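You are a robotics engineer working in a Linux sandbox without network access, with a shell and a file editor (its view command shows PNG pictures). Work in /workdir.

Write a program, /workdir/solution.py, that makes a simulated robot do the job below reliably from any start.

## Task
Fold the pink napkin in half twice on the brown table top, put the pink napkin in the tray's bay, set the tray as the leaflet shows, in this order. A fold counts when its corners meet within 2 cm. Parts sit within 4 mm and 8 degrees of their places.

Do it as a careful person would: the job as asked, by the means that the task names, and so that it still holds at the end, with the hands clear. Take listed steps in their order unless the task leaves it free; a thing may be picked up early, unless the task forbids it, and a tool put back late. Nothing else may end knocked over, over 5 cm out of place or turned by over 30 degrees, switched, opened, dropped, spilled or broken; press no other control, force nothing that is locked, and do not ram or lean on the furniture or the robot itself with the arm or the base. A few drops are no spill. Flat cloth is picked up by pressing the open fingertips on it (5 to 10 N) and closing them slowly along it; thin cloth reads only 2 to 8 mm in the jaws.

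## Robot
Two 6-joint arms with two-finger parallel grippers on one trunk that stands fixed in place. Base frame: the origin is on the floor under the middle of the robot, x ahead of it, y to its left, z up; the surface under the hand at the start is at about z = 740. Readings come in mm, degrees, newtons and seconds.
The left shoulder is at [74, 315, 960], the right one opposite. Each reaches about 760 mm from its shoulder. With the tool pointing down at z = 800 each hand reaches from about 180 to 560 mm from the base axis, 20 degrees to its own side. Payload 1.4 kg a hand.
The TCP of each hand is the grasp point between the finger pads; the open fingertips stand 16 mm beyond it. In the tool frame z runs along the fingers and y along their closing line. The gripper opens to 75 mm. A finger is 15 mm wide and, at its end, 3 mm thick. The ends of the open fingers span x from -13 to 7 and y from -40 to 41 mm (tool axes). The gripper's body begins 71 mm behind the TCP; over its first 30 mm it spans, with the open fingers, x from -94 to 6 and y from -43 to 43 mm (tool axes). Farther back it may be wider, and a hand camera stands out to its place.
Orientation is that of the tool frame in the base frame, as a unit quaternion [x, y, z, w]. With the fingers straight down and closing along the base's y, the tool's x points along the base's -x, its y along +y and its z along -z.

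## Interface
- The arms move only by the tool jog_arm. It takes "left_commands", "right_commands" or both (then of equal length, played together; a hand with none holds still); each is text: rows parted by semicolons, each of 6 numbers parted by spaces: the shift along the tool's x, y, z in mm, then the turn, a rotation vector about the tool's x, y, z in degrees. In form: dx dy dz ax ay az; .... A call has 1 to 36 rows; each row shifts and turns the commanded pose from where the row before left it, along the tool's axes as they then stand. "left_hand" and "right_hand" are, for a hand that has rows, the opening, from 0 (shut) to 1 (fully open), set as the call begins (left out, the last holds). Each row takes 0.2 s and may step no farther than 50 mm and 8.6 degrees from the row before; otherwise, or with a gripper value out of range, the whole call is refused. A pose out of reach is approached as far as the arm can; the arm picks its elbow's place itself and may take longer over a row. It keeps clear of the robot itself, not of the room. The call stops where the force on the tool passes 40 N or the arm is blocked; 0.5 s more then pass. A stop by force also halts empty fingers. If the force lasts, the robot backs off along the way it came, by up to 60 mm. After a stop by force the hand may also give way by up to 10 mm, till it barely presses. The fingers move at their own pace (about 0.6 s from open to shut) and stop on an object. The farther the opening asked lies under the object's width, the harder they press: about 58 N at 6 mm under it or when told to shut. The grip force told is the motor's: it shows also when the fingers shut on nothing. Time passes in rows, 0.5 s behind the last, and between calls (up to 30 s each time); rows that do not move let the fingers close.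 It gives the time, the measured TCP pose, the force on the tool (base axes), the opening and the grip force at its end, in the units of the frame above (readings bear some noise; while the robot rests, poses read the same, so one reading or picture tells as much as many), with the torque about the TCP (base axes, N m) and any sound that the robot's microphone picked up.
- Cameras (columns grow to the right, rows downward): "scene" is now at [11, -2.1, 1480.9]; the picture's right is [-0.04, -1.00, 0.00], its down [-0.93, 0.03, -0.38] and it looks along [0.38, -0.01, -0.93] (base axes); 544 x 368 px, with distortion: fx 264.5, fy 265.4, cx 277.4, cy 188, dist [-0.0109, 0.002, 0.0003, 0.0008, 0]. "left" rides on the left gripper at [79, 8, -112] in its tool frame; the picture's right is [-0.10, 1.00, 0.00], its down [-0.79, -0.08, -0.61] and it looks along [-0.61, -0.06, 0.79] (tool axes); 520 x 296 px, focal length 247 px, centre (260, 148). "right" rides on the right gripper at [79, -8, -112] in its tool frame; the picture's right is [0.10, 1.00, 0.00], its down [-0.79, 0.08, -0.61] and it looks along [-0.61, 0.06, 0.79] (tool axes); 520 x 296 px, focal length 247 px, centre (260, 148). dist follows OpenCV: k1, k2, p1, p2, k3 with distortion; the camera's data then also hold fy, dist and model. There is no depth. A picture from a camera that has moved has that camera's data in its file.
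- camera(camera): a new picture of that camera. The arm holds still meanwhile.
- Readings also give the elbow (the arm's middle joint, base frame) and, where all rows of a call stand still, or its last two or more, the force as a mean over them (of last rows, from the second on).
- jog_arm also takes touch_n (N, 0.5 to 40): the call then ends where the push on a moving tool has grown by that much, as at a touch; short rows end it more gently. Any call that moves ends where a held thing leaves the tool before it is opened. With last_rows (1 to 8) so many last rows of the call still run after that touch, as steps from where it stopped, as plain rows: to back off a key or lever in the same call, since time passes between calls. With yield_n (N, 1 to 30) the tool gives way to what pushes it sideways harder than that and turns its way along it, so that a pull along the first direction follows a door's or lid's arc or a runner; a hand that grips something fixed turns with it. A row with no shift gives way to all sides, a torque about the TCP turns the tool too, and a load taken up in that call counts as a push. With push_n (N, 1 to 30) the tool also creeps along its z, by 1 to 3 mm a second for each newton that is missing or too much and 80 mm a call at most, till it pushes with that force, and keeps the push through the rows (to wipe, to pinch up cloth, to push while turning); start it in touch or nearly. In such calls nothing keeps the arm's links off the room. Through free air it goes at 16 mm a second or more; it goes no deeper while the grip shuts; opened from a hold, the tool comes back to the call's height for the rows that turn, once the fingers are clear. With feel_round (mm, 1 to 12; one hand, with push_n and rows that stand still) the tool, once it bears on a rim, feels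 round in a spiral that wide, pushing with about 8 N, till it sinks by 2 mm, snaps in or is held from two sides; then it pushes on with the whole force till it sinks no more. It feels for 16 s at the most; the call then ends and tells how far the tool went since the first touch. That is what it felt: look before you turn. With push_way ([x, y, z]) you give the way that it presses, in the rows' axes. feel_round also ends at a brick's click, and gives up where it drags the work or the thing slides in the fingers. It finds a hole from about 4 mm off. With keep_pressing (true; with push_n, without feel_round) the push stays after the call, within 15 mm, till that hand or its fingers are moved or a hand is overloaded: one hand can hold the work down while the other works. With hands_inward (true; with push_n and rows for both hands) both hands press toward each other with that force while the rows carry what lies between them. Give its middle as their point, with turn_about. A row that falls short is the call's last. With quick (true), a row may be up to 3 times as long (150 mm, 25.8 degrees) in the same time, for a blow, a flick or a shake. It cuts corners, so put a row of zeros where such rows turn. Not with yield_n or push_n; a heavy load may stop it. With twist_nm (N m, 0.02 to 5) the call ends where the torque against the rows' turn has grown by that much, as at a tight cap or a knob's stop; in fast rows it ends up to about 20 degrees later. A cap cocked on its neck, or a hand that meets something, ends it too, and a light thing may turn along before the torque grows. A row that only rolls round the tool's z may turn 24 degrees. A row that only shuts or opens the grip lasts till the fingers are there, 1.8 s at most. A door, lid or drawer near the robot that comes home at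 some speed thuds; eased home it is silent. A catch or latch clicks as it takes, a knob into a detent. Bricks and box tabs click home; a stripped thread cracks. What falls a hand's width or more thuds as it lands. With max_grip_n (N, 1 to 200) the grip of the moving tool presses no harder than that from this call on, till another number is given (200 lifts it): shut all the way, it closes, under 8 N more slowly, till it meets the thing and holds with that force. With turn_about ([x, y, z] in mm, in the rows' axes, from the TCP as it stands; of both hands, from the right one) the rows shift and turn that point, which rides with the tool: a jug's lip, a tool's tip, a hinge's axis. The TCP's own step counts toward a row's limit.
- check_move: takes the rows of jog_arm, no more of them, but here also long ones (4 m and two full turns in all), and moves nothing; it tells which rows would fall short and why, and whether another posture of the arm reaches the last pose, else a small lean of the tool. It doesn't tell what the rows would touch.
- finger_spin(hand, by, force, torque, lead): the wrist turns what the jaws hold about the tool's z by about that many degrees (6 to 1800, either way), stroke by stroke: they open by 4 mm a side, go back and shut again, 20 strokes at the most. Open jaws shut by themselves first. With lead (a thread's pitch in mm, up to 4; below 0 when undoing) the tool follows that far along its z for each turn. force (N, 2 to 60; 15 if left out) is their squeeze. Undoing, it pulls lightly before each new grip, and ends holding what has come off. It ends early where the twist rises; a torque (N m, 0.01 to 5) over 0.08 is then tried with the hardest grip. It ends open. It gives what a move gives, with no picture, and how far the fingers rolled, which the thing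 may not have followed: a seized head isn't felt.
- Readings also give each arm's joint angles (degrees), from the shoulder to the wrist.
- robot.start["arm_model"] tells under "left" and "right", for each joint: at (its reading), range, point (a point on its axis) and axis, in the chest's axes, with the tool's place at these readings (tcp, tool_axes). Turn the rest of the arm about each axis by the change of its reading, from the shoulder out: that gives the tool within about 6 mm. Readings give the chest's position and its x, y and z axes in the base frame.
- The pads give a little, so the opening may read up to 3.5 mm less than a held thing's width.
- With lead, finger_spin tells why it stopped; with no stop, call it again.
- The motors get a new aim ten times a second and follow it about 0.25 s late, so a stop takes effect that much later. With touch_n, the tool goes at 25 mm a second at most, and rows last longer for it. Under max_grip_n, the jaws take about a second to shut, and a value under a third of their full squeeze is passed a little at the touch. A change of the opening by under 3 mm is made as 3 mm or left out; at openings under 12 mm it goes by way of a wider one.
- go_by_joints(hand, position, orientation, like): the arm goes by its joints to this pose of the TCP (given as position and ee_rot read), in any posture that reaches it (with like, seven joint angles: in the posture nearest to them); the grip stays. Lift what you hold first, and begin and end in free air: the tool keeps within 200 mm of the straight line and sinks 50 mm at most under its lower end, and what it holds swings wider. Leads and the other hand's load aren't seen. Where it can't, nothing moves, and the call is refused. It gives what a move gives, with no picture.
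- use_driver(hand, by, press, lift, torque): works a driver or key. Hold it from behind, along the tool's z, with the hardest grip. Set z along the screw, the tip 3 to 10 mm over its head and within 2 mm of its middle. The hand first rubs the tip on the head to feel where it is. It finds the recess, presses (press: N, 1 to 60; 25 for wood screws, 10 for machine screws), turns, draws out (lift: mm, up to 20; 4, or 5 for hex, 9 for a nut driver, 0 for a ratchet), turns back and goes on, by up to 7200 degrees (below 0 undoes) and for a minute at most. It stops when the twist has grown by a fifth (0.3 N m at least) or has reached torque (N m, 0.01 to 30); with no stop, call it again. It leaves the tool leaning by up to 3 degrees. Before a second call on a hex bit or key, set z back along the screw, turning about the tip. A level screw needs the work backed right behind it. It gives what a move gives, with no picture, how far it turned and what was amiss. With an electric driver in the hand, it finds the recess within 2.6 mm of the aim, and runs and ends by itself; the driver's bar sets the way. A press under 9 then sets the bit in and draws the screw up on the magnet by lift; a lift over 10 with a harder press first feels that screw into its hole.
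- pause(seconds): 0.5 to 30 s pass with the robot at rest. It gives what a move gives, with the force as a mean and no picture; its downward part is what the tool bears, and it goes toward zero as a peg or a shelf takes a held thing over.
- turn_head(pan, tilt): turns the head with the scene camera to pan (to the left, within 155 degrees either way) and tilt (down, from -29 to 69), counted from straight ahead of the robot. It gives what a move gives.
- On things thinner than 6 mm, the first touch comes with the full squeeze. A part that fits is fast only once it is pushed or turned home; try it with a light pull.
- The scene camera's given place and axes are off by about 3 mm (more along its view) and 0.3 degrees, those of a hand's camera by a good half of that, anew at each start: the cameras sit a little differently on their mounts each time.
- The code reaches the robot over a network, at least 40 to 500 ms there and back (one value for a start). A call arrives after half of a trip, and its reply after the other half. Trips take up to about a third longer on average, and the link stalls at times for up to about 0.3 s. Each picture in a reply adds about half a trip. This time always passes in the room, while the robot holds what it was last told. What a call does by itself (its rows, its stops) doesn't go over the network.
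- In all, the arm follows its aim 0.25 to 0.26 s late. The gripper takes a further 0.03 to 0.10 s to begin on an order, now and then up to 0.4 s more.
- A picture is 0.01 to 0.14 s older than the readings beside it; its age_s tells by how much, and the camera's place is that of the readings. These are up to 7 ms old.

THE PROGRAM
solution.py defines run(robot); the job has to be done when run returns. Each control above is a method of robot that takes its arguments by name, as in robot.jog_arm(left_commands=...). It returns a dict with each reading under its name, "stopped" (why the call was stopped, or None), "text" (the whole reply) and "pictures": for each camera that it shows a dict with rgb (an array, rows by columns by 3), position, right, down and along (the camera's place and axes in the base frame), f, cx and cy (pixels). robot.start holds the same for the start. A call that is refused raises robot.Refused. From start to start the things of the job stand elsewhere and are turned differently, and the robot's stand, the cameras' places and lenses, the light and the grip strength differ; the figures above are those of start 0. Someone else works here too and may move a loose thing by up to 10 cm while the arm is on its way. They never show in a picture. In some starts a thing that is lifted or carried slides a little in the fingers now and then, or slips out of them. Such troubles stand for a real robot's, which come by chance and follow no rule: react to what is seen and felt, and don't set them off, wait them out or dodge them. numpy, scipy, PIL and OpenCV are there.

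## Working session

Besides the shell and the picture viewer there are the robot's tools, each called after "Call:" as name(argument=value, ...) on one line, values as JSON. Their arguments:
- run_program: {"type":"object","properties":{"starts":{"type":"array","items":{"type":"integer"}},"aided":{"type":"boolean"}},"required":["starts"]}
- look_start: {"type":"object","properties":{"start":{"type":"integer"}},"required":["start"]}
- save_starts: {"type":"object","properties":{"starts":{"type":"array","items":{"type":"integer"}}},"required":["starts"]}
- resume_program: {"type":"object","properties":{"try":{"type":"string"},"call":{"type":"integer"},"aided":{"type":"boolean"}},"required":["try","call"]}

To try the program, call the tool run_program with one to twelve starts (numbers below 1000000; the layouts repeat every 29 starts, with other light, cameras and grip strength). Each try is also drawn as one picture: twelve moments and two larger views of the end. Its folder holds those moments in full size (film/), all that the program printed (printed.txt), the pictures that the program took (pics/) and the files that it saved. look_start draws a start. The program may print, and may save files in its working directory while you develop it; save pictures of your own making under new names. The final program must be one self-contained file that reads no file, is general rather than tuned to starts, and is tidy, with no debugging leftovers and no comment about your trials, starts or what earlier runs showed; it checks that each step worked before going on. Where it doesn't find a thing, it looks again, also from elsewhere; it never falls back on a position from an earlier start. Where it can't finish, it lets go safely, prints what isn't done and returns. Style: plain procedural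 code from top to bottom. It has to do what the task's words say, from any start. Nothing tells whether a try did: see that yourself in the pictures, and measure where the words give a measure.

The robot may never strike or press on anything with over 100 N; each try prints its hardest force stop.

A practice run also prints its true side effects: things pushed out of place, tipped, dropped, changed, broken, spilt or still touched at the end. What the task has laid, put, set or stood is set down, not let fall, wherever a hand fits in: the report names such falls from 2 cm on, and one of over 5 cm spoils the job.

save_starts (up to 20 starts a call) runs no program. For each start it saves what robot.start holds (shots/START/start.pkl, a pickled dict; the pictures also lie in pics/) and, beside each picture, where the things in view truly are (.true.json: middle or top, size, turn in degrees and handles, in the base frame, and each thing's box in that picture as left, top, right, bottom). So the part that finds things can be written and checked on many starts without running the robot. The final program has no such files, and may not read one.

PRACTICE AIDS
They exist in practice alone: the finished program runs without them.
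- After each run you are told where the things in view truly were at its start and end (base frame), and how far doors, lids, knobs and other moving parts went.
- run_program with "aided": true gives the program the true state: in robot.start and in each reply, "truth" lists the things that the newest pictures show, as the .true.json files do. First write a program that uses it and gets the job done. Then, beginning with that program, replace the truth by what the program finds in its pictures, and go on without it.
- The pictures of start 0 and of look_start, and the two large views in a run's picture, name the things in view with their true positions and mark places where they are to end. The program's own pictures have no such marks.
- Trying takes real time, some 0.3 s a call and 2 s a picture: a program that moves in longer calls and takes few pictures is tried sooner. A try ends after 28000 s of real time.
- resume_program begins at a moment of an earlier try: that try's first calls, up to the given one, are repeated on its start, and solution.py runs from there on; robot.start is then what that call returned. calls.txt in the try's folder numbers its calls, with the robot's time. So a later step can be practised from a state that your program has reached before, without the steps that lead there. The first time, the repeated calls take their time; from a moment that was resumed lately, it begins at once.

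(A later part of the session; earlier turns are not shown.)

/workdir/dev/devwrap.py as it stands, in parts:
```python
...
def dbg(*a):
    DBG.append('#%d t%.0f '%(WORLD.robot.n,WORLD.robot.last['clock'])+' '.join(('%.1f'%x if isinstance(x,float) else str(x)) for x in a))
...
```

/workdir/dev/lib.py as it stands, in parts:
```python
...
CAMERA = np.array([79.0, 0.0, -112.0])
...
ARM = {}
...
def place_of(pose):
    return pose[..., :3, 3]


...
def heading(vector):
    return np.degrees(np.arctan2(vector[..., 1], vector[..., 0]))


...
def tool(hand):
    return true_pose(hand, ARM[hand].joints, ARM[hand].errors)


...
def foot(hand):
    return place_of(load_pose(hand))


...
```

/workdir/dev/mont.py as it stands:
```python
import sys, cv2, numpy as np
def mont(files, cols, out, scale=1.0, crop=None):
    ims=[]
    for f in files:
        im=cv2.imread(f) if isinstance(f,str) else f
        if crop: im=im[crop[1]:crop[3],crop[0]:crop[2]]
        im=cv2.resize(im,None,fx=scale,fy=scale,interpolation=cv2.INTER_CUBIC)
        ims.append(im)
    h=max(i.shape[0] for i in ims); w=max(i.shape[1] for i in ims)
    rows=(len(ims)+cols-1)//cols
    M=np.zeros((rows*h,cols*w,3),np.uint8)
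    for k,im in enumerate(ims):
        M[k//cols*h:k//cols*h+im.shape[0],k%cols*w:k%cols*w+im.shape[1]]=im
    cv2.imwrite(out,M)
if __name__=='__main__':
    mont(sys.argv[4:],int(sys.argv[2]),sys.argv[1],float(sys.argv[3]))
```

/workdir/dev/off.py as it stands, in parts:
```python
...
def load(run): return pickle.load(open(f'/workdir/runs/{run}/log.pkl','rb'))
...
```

View /tmp/m.png

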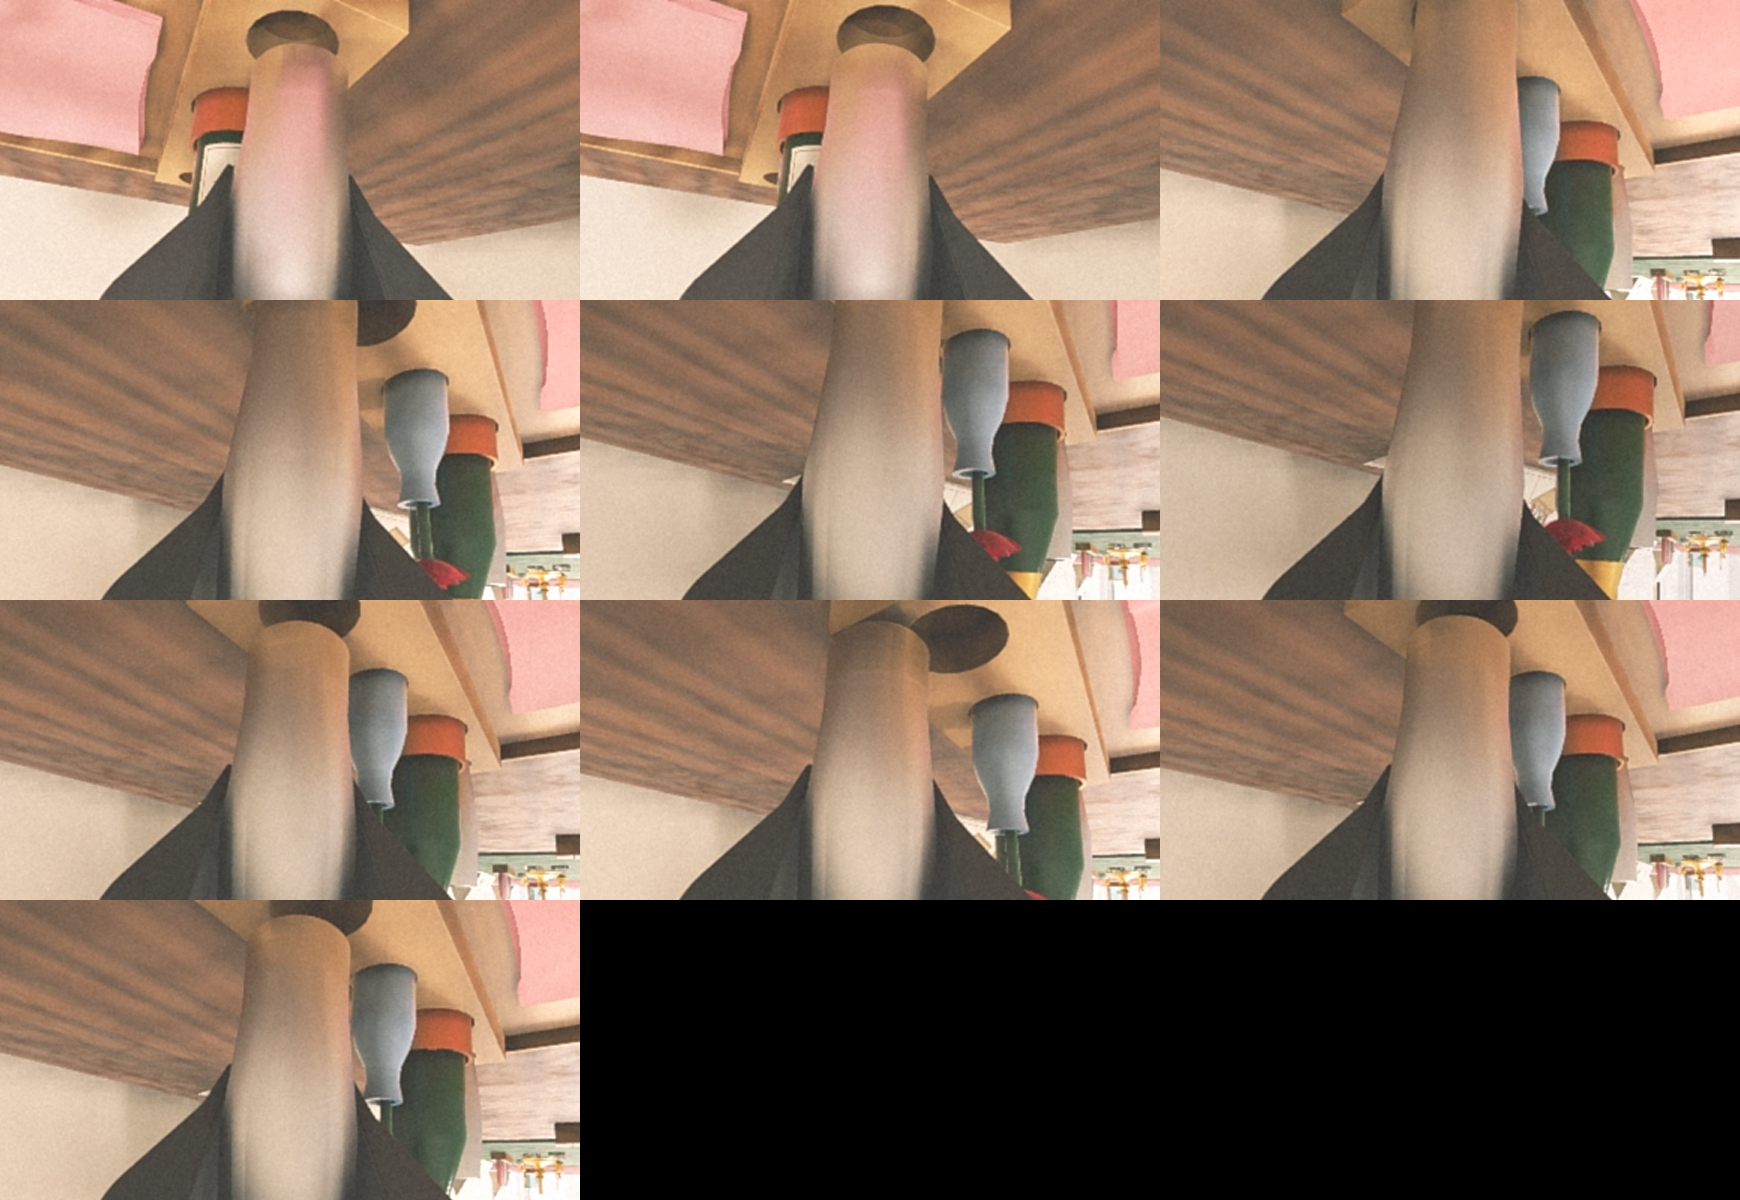

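```bash
cd /workdir/dev; cat > t95.py <<'E'
from off import *
import glob,re
for d in sorted(sum([glob.glob('/workdir/runs/'+g) for g in sys.argv[1:]],[])):
    run=d.split('/')[-1];txt=open(d+'/dbg.txt').read();Lg=load(run)
    for blk in re.split(r'(?=#\d+ t\d+ plan )',txt):
        m=re.match(r'#\d+ t\d+ plan right (flute|vase|sleeve) (h\d+ p\d+)',blk);h=re.findall(r'#(\d+) t\d+   hole (\S+)',blk)
        if not m or not h or m.group(1) not in KIND: continue
        n=int(h[0][0]);ARM.update(Lg[n+1][3]);a=ARM['right'];P=a.load.pose
        ray=place_of(P)-CAMERA;ang=np.degrees(np.arctan2(-ray[0],ray[2]))
        err=re.findall(r'AIM err (\S+)',blk)
        print(run[9:],m.group(1)[:2],m.group(2),'y%d'%foot('right')[1],'hd%d'%heading(tool('right')[:3,2]),'pitch %.0f foot %.1f'%(np.degrees(np.arccos(-P[2,2])),ang),'sh',*[x[1][1:] for x in h[:4]],'err',*err[:3],'lows',len(re.findall('D low',blk)))
E
sed -i '2a KIND=("flute",)' t95.py; python3 t95.py '079*' '078*'
```

```text
435 fl h55 p40 y-119 hd-58 pitch 38 foot 17.5 sh .34 .53 err 0,2,1 -1,2,1 lows 1
435 fl h55 p35 y-322 hd81 pitch 33 foot 18.3 sh .65 .56 err -2,4,-3 -1,-2,1 lows 1
438 fl h55 p35 y-178 hd-70 pitch 34 foot 18.0 sh .46 .59 err 2,1,1 0,1,1 lows 1
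444 fl h55 p40 y-324 hd-70 pitch 40 foot 16.4 sh .43 .41 err 0,2,2 0,0,1 lows 1
444 fl h55 p45 y-534 hd40 pitch 46 foot 15.0 sh .36 .35 err -1,0,2 0,1,0 lows 1
445 fl h55 p35 y-324 hd-79 pitch 36 foot 18.1 sh .62 .53 err -1,4,7 -1,1,2 lows 2
445 fl h55 p45 y-535 hd40 pitch 46 foot 14.8 sh .42 .40 .38 .35 err 2,4,0 1,1,4 -1,0,4 lows 4
445 fl h55 p45 y-529 hd40 pitch 42 foot 18.7 sh .53 .66 err -1,0,4 -1,1,2 lows 0
447 fl h55 p40 y-269 hd-60 pitch 41 foot 15.6 sh .42 .38 .31 err 1,-3,-1 -1,0,1 -1,0,0 lows 2
447 fl h55 p45 y-478 hd38 pitch 45 foot 16.0 sh .63 .44 err 2,3,-1 0,1,0 lows 2
450 fl h55 p35 y-226 hd-71 pitch 34 foot 18.1 sh .57 .60 err 1,-1,-2 -1,1,1 lows 1
450 fl h55 p35 y-434 hd70 pitch 36 foot 16.5 sh .49 .41 err 1,5,-5 0,-2,2 lows 1
458 fl h55 p35 y-327 hd-79 pitch 36 foot 16.6 sh .53 .52 err 0,3,5 -1,2,3 lows 2
462 fl h55 p35 y-281 hd-79 pitch 33 foot 18.1 sh .48 .62 err 1,-1,-2 0,0,0 lows 1
462 fl h55 p35 y-482 hd58 pitch 34 foot 16.7 sh .57 .47 err 1,4,-4 -1,-1,1 lows 1
494 fl h55 p35 y-227 hd-69 pitch 34 foot 17.7 sh .35 .59 err 3,0,-2 2,2,0 lows 1
494 fl h55 p35 y-434 hd69 pitch 36 foot 17.1 sh .62 .47 err 0,6,-5 -1,-1,1 lows 1
495 fl h55 p35 y-273 hd-79 pitch 37 foot 15.8 sh .31 .28 err 0,-4,-4 -1,3,3 lows 2
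495 fl h55 p40 y-482 hd49 pitch 41 foot 15.0 sh .19 .52 .17 err -1,4,3 1,2,0 lows 1
499 fl h55 p40 y-174 hd-50 pitch 39 foot 16.8 sh .22 .59 .43 err -1,4,0 -2,2,1 lows 2
499 fl h55 p40 y-376 hd58 pitch 38 foot 17.5 sh .50 .60 err 0,0,0 -1,0,1 lows 1
501 fl h55 p40 y-217 hd-59 pitch 41 foot 16.5 sh .47 .37 err 1,-2,-1 -1,1,2 lows 1
501 fl h55 p40 y-428 hd50 pitch 42 foot 15.3 sh .36 .32 err 1,1,1 0,0,0 lows 2
504 fl h55 p40 y-169 hd-61 pitch 39 foot 16.5 sh .20 .29 .68 .20 err 3,-2,-4 0,0,1 lows 2
504 fl h55 p35 y-372 hd69 pitch 34 foot 17.1 sh .31 .38 err 1,4,-2 0,0,2 lows 1
506 fl h55 p40 y-276 hd-70 pitch 40 foot 17.8 sh .51 .55 err 2,-2,-2 1,1,1 lows 1
506 fl h55 p40 y-487 hd49 pitch 44 foot 10.9 sh .03 .33 .00 .00 err -12,5,0 -8,5,-1 -9,3,-1 lows 7
506 fl h55 p40 y-482 hd49 pitch 42 foot 15.1 sh .26 .67 .23 .23 err -6,2,4 -4,8,-3 -6,5,-3 lows 7
507 fl h55 p40 y-324 hd-70 pitch 39 foot 17.7 sh .53 .43 err 1,-1,0 0,1,1 lows 1
507 fl h54 p60 y-528 hd30 pitch 59 foot 14.0 sh .31 .32 err -3,1,2 -3,1,1 lows 2
512 fl h55 p35 y-322 hd-78 pitch 38 foot 15.2 sh .24 .35 .25 err -1,-4,-1 -1,2,2 lows 1
512 fl h55 p40 y-532 hd49 pitch 43 foot 14.6 sh .20 .57 .19 err -1,4,1 -1,-2,1 lows 2
514 fl h55 p40 y-222 hd-49 pitch 39 foot 15.8 sh .23 .17 .31 .28 err 0,3,0 0,0,0 lows 2
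514 fl h55 p45 y-427 hd50 pitch 44 foot 14.6 sh .23 .48 .24 err 0,-2,-1 0,0,0 lows 1
517 fl h55 p40 y-280 hd-70 pitch 37 foot 18.4 sh .50 .54 .65 err -1,2,1 -1,0,-1 0,0,-1 lows 3
517 fl h55 p40 y-478 hd50 pitch 40 foot 16.3 sh .47 .51 err 1,2,0 0,1,0 lows 1
521 fl h55 p40 y-178 hd-50 pitch 37 foot 17.7 sh .43 .57 err -1,3,1 -2,3,0 lows 3
521 fl h55 p40 y-379 hd48 pitch 39 foot 16.3 sh .33 .38 err 1,2,-1 0,0,0 lows 1
```

```bash
cd /workdir/runs; grep -v -e slide -e rock -e lags -e 'run up' 079_start509/dbg.txt | cut -c1-150 | awk '/CHECKPOINT 4/{f=1} f' | grep -v -e '  hole' -e '  holder' | head -130; grep -B3 -A1 "STOPPED" 079_start501/dbg.txt 079_start509/dbg.txt -h | cut -c1-150 | head -24
```

```text
#282 t610 CHECKPOINT 4
#282 t610 NAP4 c0 [ 532 -243  750] x [ 0  9  9 -2] y [  0  -8 -14  -4] z [ 0  0  1 -1] MAX 16.7 top 28.0 [15.9, 45.5]
#283 t610 plan left sleeve h39 p40 w75 667,258 to 432,-49 room 15
#285 t617 confirm 0.92 [ 7.1 12.1 -3.2]
#288 t625 gripped 58.8 of 60.6
#294 t635   load 0.85 1 [1.  0.5 2.4] tilt [ 0.6 -0.6]
#306 t651 left sleeve 0.96 1,-3,-4 true -6,1,0 t0
#309 t657 plan right sleeve h40 p30 w75 430,-53 to 599,-287 room 32
#312 t665 confirm 0.82 [-0.6 14.9 -3.2]
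#316 t673 gripped 59.0 of 60.6
#320 t682   load 0.72 1 [ 0.1 -0.2  3.6] tilt [-1.1 -0.1]
#320 t682 AIM err 6,1,-7 t1
#332 t697 D touch 7
#335 t700   load 0.81 1 [-0.3 -0.   0.3] tilt [-0.4 -0.3]
#335 t700 AIM err -1,1,1 t1
#344 t712 D low 4[1,-1]
#345 t719 D wob 3[-1,1]
#348 t722   load 0.84 1 [ 0.  -0.   0.3] tilt [-0.3  0.2]
#348 t722 AIM err -1,1,0 t1
#356 t736 D low 3[-1,-1]
#357 t743 D wob 2[-1,-1]
#360 t745   load 0.84 1 [-0.   0.3 -0.4] tilt [-0.3 -0. ]
#360 t745 AIM err 0,1,0 t1
#370 t762 D low 4[-1,0]
#371 t768 D wob 3[-2,0]
#374 t771   load 0.85 1 [-0.  -0.2  0.3] tilt [-0.   0.1]
#374 t771 AIM err 0,1,1 t1
#383 t787 D low 4[-2,0]
#384 t793 D wob 2[-2,2]
#387 t796   load 0.81 1 [ 0.1 -0.2  0.3] tilt [ 0.2 -0.2]
#387 t796 AIM err -1,0,1 t1
#394 t805 D touch 0
#397 t808   load 0.83 1 [-0.4  0.1 -0.1] tilt [-0.2  0.1]
#397 t808 AIM err 0,0,0 t1
#407 t826 D low 4[0,0]
#408 t833 D wob 3[0,0]
#411 t836   load 0.75 1 [-2.4  0.7 -0.7] tilt [ 1.4 -0.6]
#411 t836 AIM err 0,0,1 t2
#418 t846 D low 3[-1,1]
#419 t852 D wob 8[-3,0]
#424 t858 D low 18[-2,1]
#429 t865 left sleeve 0.94 9,-4,-7 true 3,-6,0 t0
#429 t865 CHECKPOINT 5
#432 t870 plan left bottle h154 p20 w51 582,323 to 432,-49 room 103
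#434 t875 confirm 0.69 [-5.8  0.7 -0.3]
#438 t883 gripped 25.2 of 27.2
#445 t895   load 0.74 1 [ 7.4 -6.6 -8.2] tilt [-2.4  2.6]
#455 t909 left bottle 0.83 -2,2,2 true -4,0,0 t0
#458 t915 plan right bottle h154 p30 w51 427,-49 to 599,-287 room 120
#460 t920 confirm 0.66 [-7.2  0.1 -0.3]
#463 t928 gripped 25.5 of 27.2
#474 t947   watch 0.84 [ 19.  -18.4  -3. ]
#474 t947   load 0.56 1 [ 9.  -8.   0.1] tilt [-4.2  2.6]
#474 t947 AIM err 0,-1,-1 t0
#474 t947 MISHAP the bottle has swung too far in the fingers
#483 t972   load 0.70 1 [ 9.7 12.5 -6.3] tilt [-2.7 -3.8]
#494 t987 left bottle 0.88 -10,-3,0 true -10,-7,0 t0
#498 t993 plan right bottle h154 p30 w51 419,-53 to 598,-287 room 111
#501 t999 confirm 0.68 [-3.9 -2.9  1.5]
#505 t1007 gripped 25.5 of 27.2
#514 t1025   watch 0.76 [ 18.1 -15.8  -3.8]
#514 t1025   load 0.53 1 [ 8.5 -5.8  0.1] tilt [-3.7  2. ]
#514 t1025 AIM err 0,-1,-2 t1
#514 t1025 MISHAP the bottle has swung too far in the fingers
#523 t1050   load 0.72 1 [ 7.1  9.2 -4.3] tilt [-1.6 -2.6]
#533 t1064 left bottle 0.89 -10,-6,1 true -11,-9,0 t0
#536 t1069 survey lost va 0.64/0.65 fl 0.65/0.64 fl 0.75/0.76 ro 0.48/0.47 bo 0.50/0.00
#568 t1140 7 bl 71/0 !!9 | bo 58/42 3 | va 69/43 4 | fl 81/31 5 | fl 82/33 6 | ro_ 65/43 4
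#569 t1140 plan right bottle h154 p30 w51 416,-57 to 599,-287 room 108
#572 t1176 confirm 0.61 [2.2 2.1 1.2]
#579 t1188 gripped 25.2 of 27.2
#591 t1210   watch 0.83 [ 13.6 -19.2   0.6]
#591 t1210   load 0.56 1 [ 2.9 -1.3 -3.2] tilt [-1.2  0.2]
#591 t1210 AIM err 1,-2,-5 t1
#598 t1225 D low 4[5,1]
#599 t1231 D wob 15[3,-1]
#610 t1243 D low 44[5,-1]
#615 t1250 left bottle 0.79 5,-5,0 true 3,-5,0 t0
#615 t1250 CHECKPOINT 6
#620 t1262 plan left vase h42 p35 w56 405,378 to 432,-48 room 26
#622 t1267 confirm 0.92 [ 5.7 -5.9 -4.8]
#628 t1278 gripped 29.6 of 32.0
#634 t1298   load 0.84 1 [ 1.7  0.6 -0.3] tilt [-1.3  0.8]
#645 t1313 left vase 0.88 2,-4,-3 true -4,-2,0 t0
#648 t1319 plan right vase h42 p45 w56 431,-54 to 599,-358 room 36
#650 t1324 confirm 0.92 [-0.9 12.2  1.2]
#653 t1332 gripped 29.9 of 32.0
#657 t1344   load 0.77 1 [-0.  -0.4  1.5] tilt [ 0.4 -0.5]
#657 t1344 AIM err 3,5,-3 t1
#665 t1354 D touch 3
#668 t1357   load 0.77 1 [ 0.  -0.2  0.2] tilt [-0.3 -0.7]
#668 t1357 AIM err 0,0,1 t0
#683 t1376 D low 19[1,0]
#688 t1382 left vase 0.88 5,-2,-3 true 4,-7,0 t0
#688 t1382 CHECKPOINT 7
#691 t1388 plan left rose h59 p83 w29 381,474 to 373,32 room 16
#693 t1392 confirm 0.45 [-1.6  1.3 -0.2]
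#704 t1408 gripped 4.4 of 5.4
#710 t1427   load 0.81 1 [ 3.9 -2.6 -1.8] tilt [ 29.2 -59.4]
#723 t1444 left rose 0.94 3,0,0 true 1,-2,0 t83
#726 t1450 plan right rose h106 p55 w54 428,-59 to 598,-358 room 15
#728 t1455 confirm 0.62 [-7.7 -0.1 -0.1]
#740 t1472 gripped 30.2 of 30.0
#743 t1483 STOPPED stopped in row 7 (right hand): the held thing left the tool; the commanded pose is now the measured one {}
#743 t1483 MISHAP the rose has slipped out
#750 t1495 survey lost
#758 t1512 7 bl 71/0 !!9 | fl 81/31 5 | fl 82/33 6 | ro_ 56/62 1
#759 t1512 MISHAP no hand can take the rose
#761 t1519 survey lost fl 0.76/0.76 fl 0.67/0.68 ro 0.32/0.33
#783 t1567 7 bl 71/0 !!9 | fl 86/33 4 | fl 70/38 5 | ro_ 40/63 4
#784 t1567 plan right rose h67 p83 w18 535,-351 to 373,32 room 6
#786 t1592 confirm 0.68 [-5.2 -2.2 -3.5]
#799 t1610 gripped 4.4 of 5.4
#803 t1628   load 0.46 6 [-0.7  2.7 28. ] tilt [ 28.7 -54.9]
#814 t1650 left rose 0.62 -2,11,0 true 3,2,0 t83
#817 t1658 plan right rose h106 p55 w54 421,-48 to 598,-358 room 16
#819 t1663 confirm 0.67 [-0.8 -5.5 -0.4]
#835 t1685 gripped 30.4 of 30.0
#843 t1705   watch 0.79 [ 8.9  4.3 -6. ]
#843 t1705   load 0.55 1 [5.8 4.6 1.7] tilt [-3.3 -1.8]
#843 t1705 AIM err 2,-1,-15 t9
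#871 t1745 D low 46[0,1]
#872 t1751 D wob 47[0,3]
#876 t1756   watch 0.98 [4.4 0.2 6.7]
#876 t1756   load 0.59 1 [-0.9  2.7  0.8] tilt [ 0.6 -1. ]
#876 t1756 AIM err 4,-5,-1 t9
#882 t1766 D low 1[5,0]
#883 t1773 D wob 1[1,0]
#888 t1777   watch 0.92 [ 3.5 -1.5  6. ]
#888 t1777   load 0.56 1 [-0.   1.5  1.2] tilt [ 0.4 -0.5]
#285 t589 plan left bottle h152 p60 w51 750,276 to 436,-51 room 21
#287 t594 confirm 0.57 [ 4.3 -3.6  3.2]
#290 t601 gripped 23.8 of 27.3
#295 t607 STOPPED stopped in row 2 (left hand): the arm was blocked; the commanded pose is now the measured one {}
#295 t607 MISHAP stopped in row 2 (left hand): the arm was blocked; the commanded pose is now the measured one
--
#49 t117 plan left bottle h152 p60 w51 758,262 to 635,411 room 71
#52 t123 confirm 0.55 [-7.6  3.4  3.2]
#59 t134 gripped 26.0 of 27.3
#66 t146 STOPPED stopped in row 2 (left hand): the arm was blocked; the commanded pose is now the measured one {}
#66 t146 MISHAP stopped in row 2 (left hand): the arm was blocked; the commanded pose is now the measured one
--
#728 t1455 confirm 0.62 [-7.7 -0.1 -0.1]
#738 t1468   lags [-0.1 -0.3 -0.9 -1.1 -1.1  0.7  3.   5.5]
#740 t1472 gripped 30.2 of 30.0
#743 t1483 STOPPED stopped in row 7 (right hand): the held thing left the tool; the commanded pose is now the measured one {}
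#743 t1483 MISHAP the rose has slipped out
```

```bash
cd /workdir/dev; ls; wc -l src/*; cat build.sh exp.sh; cat src/10_core.py
```

```text
a.py
b.py
boxcal.py
build.sh
cal.pkl
cal.py
cal2.py
data.py
devwrap.py
e1.py
e2.py
e3.py
e4.py
e5.py
e6.py
e7.py
ef.py
exp.sh
flips.pkl
g_left.png
g_right.png
head.py
ins.sh
kin.py
kin0.py
lg.py
lib.py
m.png
mont.py
none.py
off.py
old_40_napkin.py
ortho.py
params.py
partsdev.py
pick.py
see.sh
src
src_065
src_066
src_068
src_069
src_070
src_074
src_075
src_076b
src_078
src_079
st.py
t.py
t10.py
t11.py
t12.py
t13.py
t14.py
t2.py
t20.py
t21.py
t22.py
t23.py
t24.py
t25.py
t26.py
t27.py
t28.py
t29.py
t3.py
t4.py
t40.py
t41.py
t42.py
t43.py
t44.py
t45.py
t46.py
t47.py
t48.py
t49.py
t5.py
t50.py
t51.py
t52.py
t53.py
t54.py
t54b.py
t55.py
t56.py
t57.py
t58.py
t59.py
t6.py
t60.py
t61.py
t62.py
t63.py
t64.py
t65.py
t66.py
t67.py
t68.py
t69.py
t7.py
t70.py
t71.py
t72.py
t73.py
t74.py
t75.py
t76.py
t77.py
t78.py
t79.py
t8.py
t80.py
t81.py
t82.py
t83.py
t84.py
t85.py
t86.py
t87.py
t88.py
t89.py
t9.py
t90.py
t91.py
t92.py
t93.py
t94.py
t95.py
t_cal.py
t_cal2.py
t_gap.py
t_k.py
t_k2.py
tab.py
v1.py
v2.py
x1.py
x10.py
x10h.py
x11.py
x12.py
x13.py
x14.py
x15.py
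x16.py
x16h.py
x17.py
x18.py
x19.py
x2.py
x20.py
x21.py
x21h.py
x22h.py
x23h.py
x24.py
x25.py
x26.py
x27.py
x3.py
x30.py
x31.py
x32.py
x33.py
x4.py
x40.py
x41.py
x42.py
x5.py
x6.py
x7.py
x8.py
x9.py
   304 src/10_core.py
   211 src/20_plan.py
   195 src/30_vision.py
   123 src/34_find.py
   110 src/36_things.py
   213 src/38_survey.py
   452 src/40_napkin.py
   506 src/50_parts.py
   130 src/60_main.py
  2244 total
#!/bin/bash
# build.sh            -> final
# [CK="glob of checkpoints"] build.sh dev [exp]  -> with the logging wrapper (and an experiment)
cd /workdir/dev
cat src/*.py > lib.py
if [ "$1" = dev ]; then shift
  { cat lib.py; echo "CK=["; if [ -n "$CK" ]; then (cd ../runs; for f in $CK; do echo "'$(base64 -w0 $f)',"; done); fi; echo "]"; cat devwrap.py "$@"; } > ../solution.py
else grep -v '# DEV$' lib.py > ../solution.py; fi
python3 -m py_compile ../solution.py
#!/bin/bash
# exp.sh "ck glob" script "python lines"
cd /workdir/dev; echo "$3" > params.py; CK="$1" ./build.sh dev $2 params.py
"""Fold the napkin twice, lay it in the tray's bay, then set the tray as the leaflet shows.

Lengths are in mm and angles in degrees. A pose is a 4 x 4 matrix in the base frame.
"""
from itertools import product
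from types import SimpleNamespace as Record

import cv2
import numpy as np
from numpy.linalg import inv, norm
from scipy.ndimage import gaussian_filter1d, map_coordinates, maximum_filter1d
from scipy.optimize import least_squares
from scipy.spatial.transform import Rotation

TABLE = 740.0
SIDE = {'left': 1, 'right': -1}
OTHER = {'left': 'right', 'right': 'left'}
X, Y, Z = 0, 1, 2
UP = np.array([0.0, 0.0, 1.0])
JAWS = 75.0
FINGERTIP = np.array([0.0, 0.0, 16.0])
CAMERA = np.array([79.0, 0.0, -112.0])
JOINT_STIFFNESS = np.array([1.4, 1.4, 1.4, 0.19, 0.19, 0.19])  # N m a degree
JOINT_RANGE = np.array([[-148, 173], [-88, 118], [22, 175], [-88, 88], [2, 178], [-118, 118]])

ARM = {}
WORLD = Record(things=[], wood={}, mind_napkin=False, surveyed=False, turns_due=1)


class Mishap(Exception):
    """A step has gone wrong."""


class Crowded(Mishap):
    """A step cannot be planned for lack of room."""


# ---------------------------------------------------------------- poses

def shift(by):
    by = np.asarray(by, float)
    pose = np.zeros(by.shape[:-1] + (4, 4)) + np.eye(4)
    pose[..., :3, 3] = by
    return pose


def turn(axis, angle):
    angle = np.radians(angle)
    i, j = (axis + 1) % 3, (axis + 2) % 3
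    pose = np.zeros(np.shape(angle) + (4, 4)) + np.eye(4)
    pose[..., i, i] = pose[..., j, j] = np.cos(angle)
    pose[..., j, i] = np.sin(angle)
    pose[..., i, j] = -np.sin(angle)
    return pose


def step_pose(step):
    """The pose of a shift and a rotation vector."""
    pose = shift(step[..., :3])
    pose[..., :3, :3] = Rotation.from_rotvec(np.radians(step[..., 3:])).as_matrix()
    return pose


def pose_step(pose):
    return np.r_[pose[:3, 3], np.degrees(Rotation.from_matrix(pose[:3, :3]).as_rotvec())]


def tool_pose(point, yaw, pitch, roll=0.0):
    """Fingers down, then swung forward by pitch toward the heading yaw."""
    return shift(point) @ turn(Z, yaw) @ turn(Y, 180 - np.asarray(pitch)) @ turn(Z, roll)


def place_of(pose):
    return pose[..., :3, 3]


def carried(pose, points):
    return points @ np.swapaxes(pose[..., :3, :3], -1, -2) + pose[..., None, :3, 3]


def raised(pose, height):
    return shift(height * UP) @ pose


def heading(vector):
    return np.degrees(np.arctan2(vector[..., 1], vector[..., 0]))


def level(angle):
    angle = np.radians(angle)
    return np.stack([np.cos(angle), np.sin(angle), 0 * angle], -1)


def unit(vector):
    return vector / (norm(vector, axis=-1, keepdims=True) + 1e-9)


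def line(start, end, pace=28.0, count=None):
    """Poses from start (left out) to end, pace mm or a fifth as many degrees apart."""
    step = pose_step(inv(start) @ end)
    count = count or int(max(norm(step[:3]), 5 * norm(step[3:])) / pace) + 1
    return start @ step_pose(np.outer(np.arange(1, count + 1) / count, step))


def lines(poses, pace=28.0):
    return np.concatenate([line(a, b, pace) for a, b in zip(poses, poses[1:])])


# ---------------------------------------------------------------- kinematics

def root(hand):
    return np.array([60.0, 300.0 * SIDE[hand], 960.0])


def chain(hand, joints):
    """Poses of elbow, wrist, knuckle and tool."""
    side, q = SIDE[hand], np.moveaxis(joints, -1, 0)
    shoulder = shift(root(hand)) @ turn(Z, -side * q[0]) @ shift([20, 0, 0])
    elbow = shoulder @ turn(Y, q[1]) @ shift([0, 0, 264])
    wrist = elbow @ turn(Y, q[2] - 90) @ shift([245, 0, 60])
    knuckle = wrist @ turn(Y, q[3]) @ shift([74, 0, 0])
    flange = knuckle @ turn(Z, side * (q[4] - 90)) @ turn(X, -side * q[5])
    return elbow, wrist, knuckle, flange @ shift([166.3, 0, -44]) @ turn(Y, 90)


def joints_for(hand, pose):
    """Joint angles of a tool pose; out of reach, the elbow's angle leaves its range."""
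    side = SIDE[hand]
    knuckle = place_of(pose @ shift([-44, 0, -166.3])) - root(hand)
    yaw = heading(knuckle)
    flange = turn(Z, -yaw) @ pose @ turn(Y, -90)
    swing = np.degrees(np.arcsin(np.clip(flange[..., 1, 0], -1, 1)))
    dip = np.arctan2(-flange[..., 2, 0], flange[..., 0, 0])
    roll = np.degrees(np.arctan2(-flange[..., 1, 2], flange[..., 1, 1]))
    out = norm(knuckle[..., :2], axis=-1) - 20 - 74 * np.cos(dip)
    up = knuckle[..., 2] + 74 * np.sin(dip)
    upper, fore, span = 264.0, np.hypot(245, 60), np.hypot(out, up)
    lift = np.arccos(np.clip((upper ** 2 + span ** 2 - fore ** 2) / (2 * upper * span), -1, 1))
    bend = np.arccos(np.clip((span ** 2 - upper ** 2 - fore ** 2) / (2 * upper * fore), -1, 1))
    shoulder = np.degrees(np.arctan2(out, up) - lift)
    elbow = np.degrees(bend + np.arctan2(60, 245))
    wrist = np.degrees(dip) - shoulder - elbow + 90
    return np.stack([-side * yaw, shoulder, elbow, wrist, 90 + side * swing, -side * roll], -1)


def motor_angles(hand, pose):
    """What the motors read when the tool truly has this pose."""
    errors = ARM[hand].errors
    return joints_for(hand, shift(-errors[6:9]) @ pose) - errors[:6]


def true_pose(hand, joints, errors):
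    return shift(errors[6:9]) @ chain(hand, joints + errors[:6])[-1]


def leeway(hand, pose):
    """The least angle that a joint has left to its limit."""
    joints = motor_angles(hand, pose)
    return np.minimum(joints - JOINT_RANGE[:, 0], JOINT_RANGE[:, 1] - joints).min(-1)


def bearing(hand, point):
    return heading(np.asarray(point) - root(hand))


def tool(hand):
    return true_pose(hand, ARM[hand].joints, ARM[hand].errors)


# ---------------------------------------------------------------- motion

def start_arms(reply):
    """errors: joint offsets, shift of the arm's root and shift of its camera on the mount.

    goal is the pose last wanted, and aim the pose commanded for it. The joints trail that by sag,
    and by play against their way. push is the force that the hand is to exert.
    """
    for hand in SIDE:
        ARM[hand] = Record(errors=np.zeros(12), sag=np.zeros(6), way=np.zeros(6), push=np.zeros(3),
                           load=None, play=np.array([0.25, 0.7, 0.5, 0.45, 0.45, 0.3]))
    take_readings(reply)
    for hand, arm in ARM.items():
        arm.aim = arm.goal = chain(hand, arm.joints)[-1]


def take_readings(reply):
    for hand, arm in ARM.items():
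        pose = shift(reply[hand + '_position'])
        pose[:3, :3] = Rotation.from_quat(reply[hand + '_ee_rot']).as_matrix()
        arm.joints = joints_for(hand, pose)
        arm.width = reply[hand + '_gripper_width']
        arm.squeeze = reply[hand + '_grasp_force']
        arm.force = np.array(reply[hand + '_ft_force'])  # DEV
        arm.torque = np.array(reply[hand + '_ft_torque'])
    return reply


def jog(rows, **options):
    for hand, steps in rows.items():
        options[hand + '_commands'] = ';'.join(' '.join('%.3f' % v for v in row) for row in steps)
    return take_readings(WORLD.robot.jog_arm(**options))


def lead_for(hand, joints, force):
    """How far the soft joints must be led for the load's foot or the fingertips to push with this force."""
    end = ARM[hand].load.pose if ARM[hand].load else shift(FINGERTIP)
    places = place_of(chain(hand, joints + 0.01 * np.eye(7, 6))[-1] @ end)
    return (places[:6] - places[6]) @ force / np.radians(10) / JOINT_STIFFNESS


def row_to(hand, aim):
    """The row that takes the commanded pose to this aim, as far as one row may."""
    arm = ARM[hand]
    step = pose_step(inv(arm.aim) @ aim)
    step = (step / max(1, norm(step[:3]) / 49, norm(step[3:]) / 8.4)).round(3)
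    arm.aim = arm.aim @ step_pose(step)
    return step


def rows_for(hand, poses, onward):
    """Rows that take the tool through these poses, leading each joint by what it trails.

    The way of each joint counts from where it is or, going onward, from its last goal.
    """
    arm, rows = ARM[hand], []
    before = motor_angles(hand, arm.goal) if onward else arm.joints
    arm.goal = poses[-1]
    for joints in motor_angles(hand, poses):
        arm.way = np.where(abs(joints - before) > 0.03, np.sign(joints - before), arm.way)
        lead = arm.sag + arm.play * arm.way + lead_for(hand, joints, arm.push)
        rows.append(row_to(hand, chain(hand, joints + lead)[-1]))
        before = joints
    return rows


def follow(paths, free=True, onward=False, **options):
    """Play a path for each hand. In free air, learn how far the joints trail."""
    count = max(len(path) for path in paths.values()) + 1
    paths = {hand: np.array(path)[np.minimum(np.arange(count), len(path) - 1)]
             for hand, path in paths.items()}
    for part in np.array_split(np.arange(count), (count + 35) // 36):
        reply = jog({hand: rows_for(hand, path[part], onward) for hand, path in paths.items()}, **options)
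        short = 'out of reach' in reply['text']
        for hand in paths:
            arm = ARM[hand]
            if reply['stopped']:
                arm.aim = chain(hand, arm.joints)[-1]
            elif short:
                dbg('SHORT', [l for l in reply['text'].split('\n') if 'out of reach' in l])  # DEV
                renew_aim(hand)
        for arm in ARM.values():
            if arm.load and (not holds_load(arm) or 'left the tool' in (reply['stopped'] or '')):
                raise Mishap('the %s has slipped out' % arm.load.kind)
        if reply['stopped'] and free:
            raise Mishap(reply['stopped'])
        if reply['stopped'] or short:
            return False
    for hand, path in paths.items():
        arm = ARM[hand]
        miss = motor_angles(hand, path[-1]) - arm.joints
        miss *= free / max(1, abs(miss).max() / 2)
        arm.sag = np.clip(arm.sag + 0.8 * miss, -5, 5)
        arm.play = np.clip(arm.play + 0.2 * np.clip(miss, -0.5, 0.5) * arm.way, 0.1, 1.3)
    return True


def holds_load(arm):
    return arm.width > max(1.5, 0.4 * arm.load.width)


def settle(goals, within=1.0):
    """Correct the hands until they read their goals."""
    for _ in range(4):
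        misses = {hand: pose_step(inv(goal) @ tool(hand)) for hand, goal in goals.items()}
        off = {hand: [goals[hand]] for hand, miss in misses.items()
               if max(norm(miss[:3]), 2.5 * norm(miss[3:])) > within}
        if not off or not follow(off):
            return


def glide(hand, goal, pace=28.0, within=None, **options):
    """Go straight to a pose."""
    done = follow({hand: line(tool(hand), goal, pace)}, **options)
    if done and within:
        settle({hand: goal}, within)
    return done


def open_to(hand, width, rows=3, **options):
    jog({hand: np.zeros((rows, 6))}, **{hand + '_hand': float(np.clip(width / JAWS, 0, 1))}, **options)


def renew_aim(hand):
    """Calls that press or stop change the commanded pose; set it anew, in free air."""
    arm = ARM[hand]
    aim = chain(hand, arm.joints)[-1]
    try:
        take_readings(WORLD.robot.go_by_joints(
            hand=hand, position=place_of(aim).tolist(), like=np.insert(arm.joints, 2, 0).tolist(),
            orientation=Rotation.from_matrix(aim[:3, :3]).as_quat().tolist()))
    except WORLD.robot.Refused:
        return
    arm.aim, arm.sag = aim, np.zeros(6)
```

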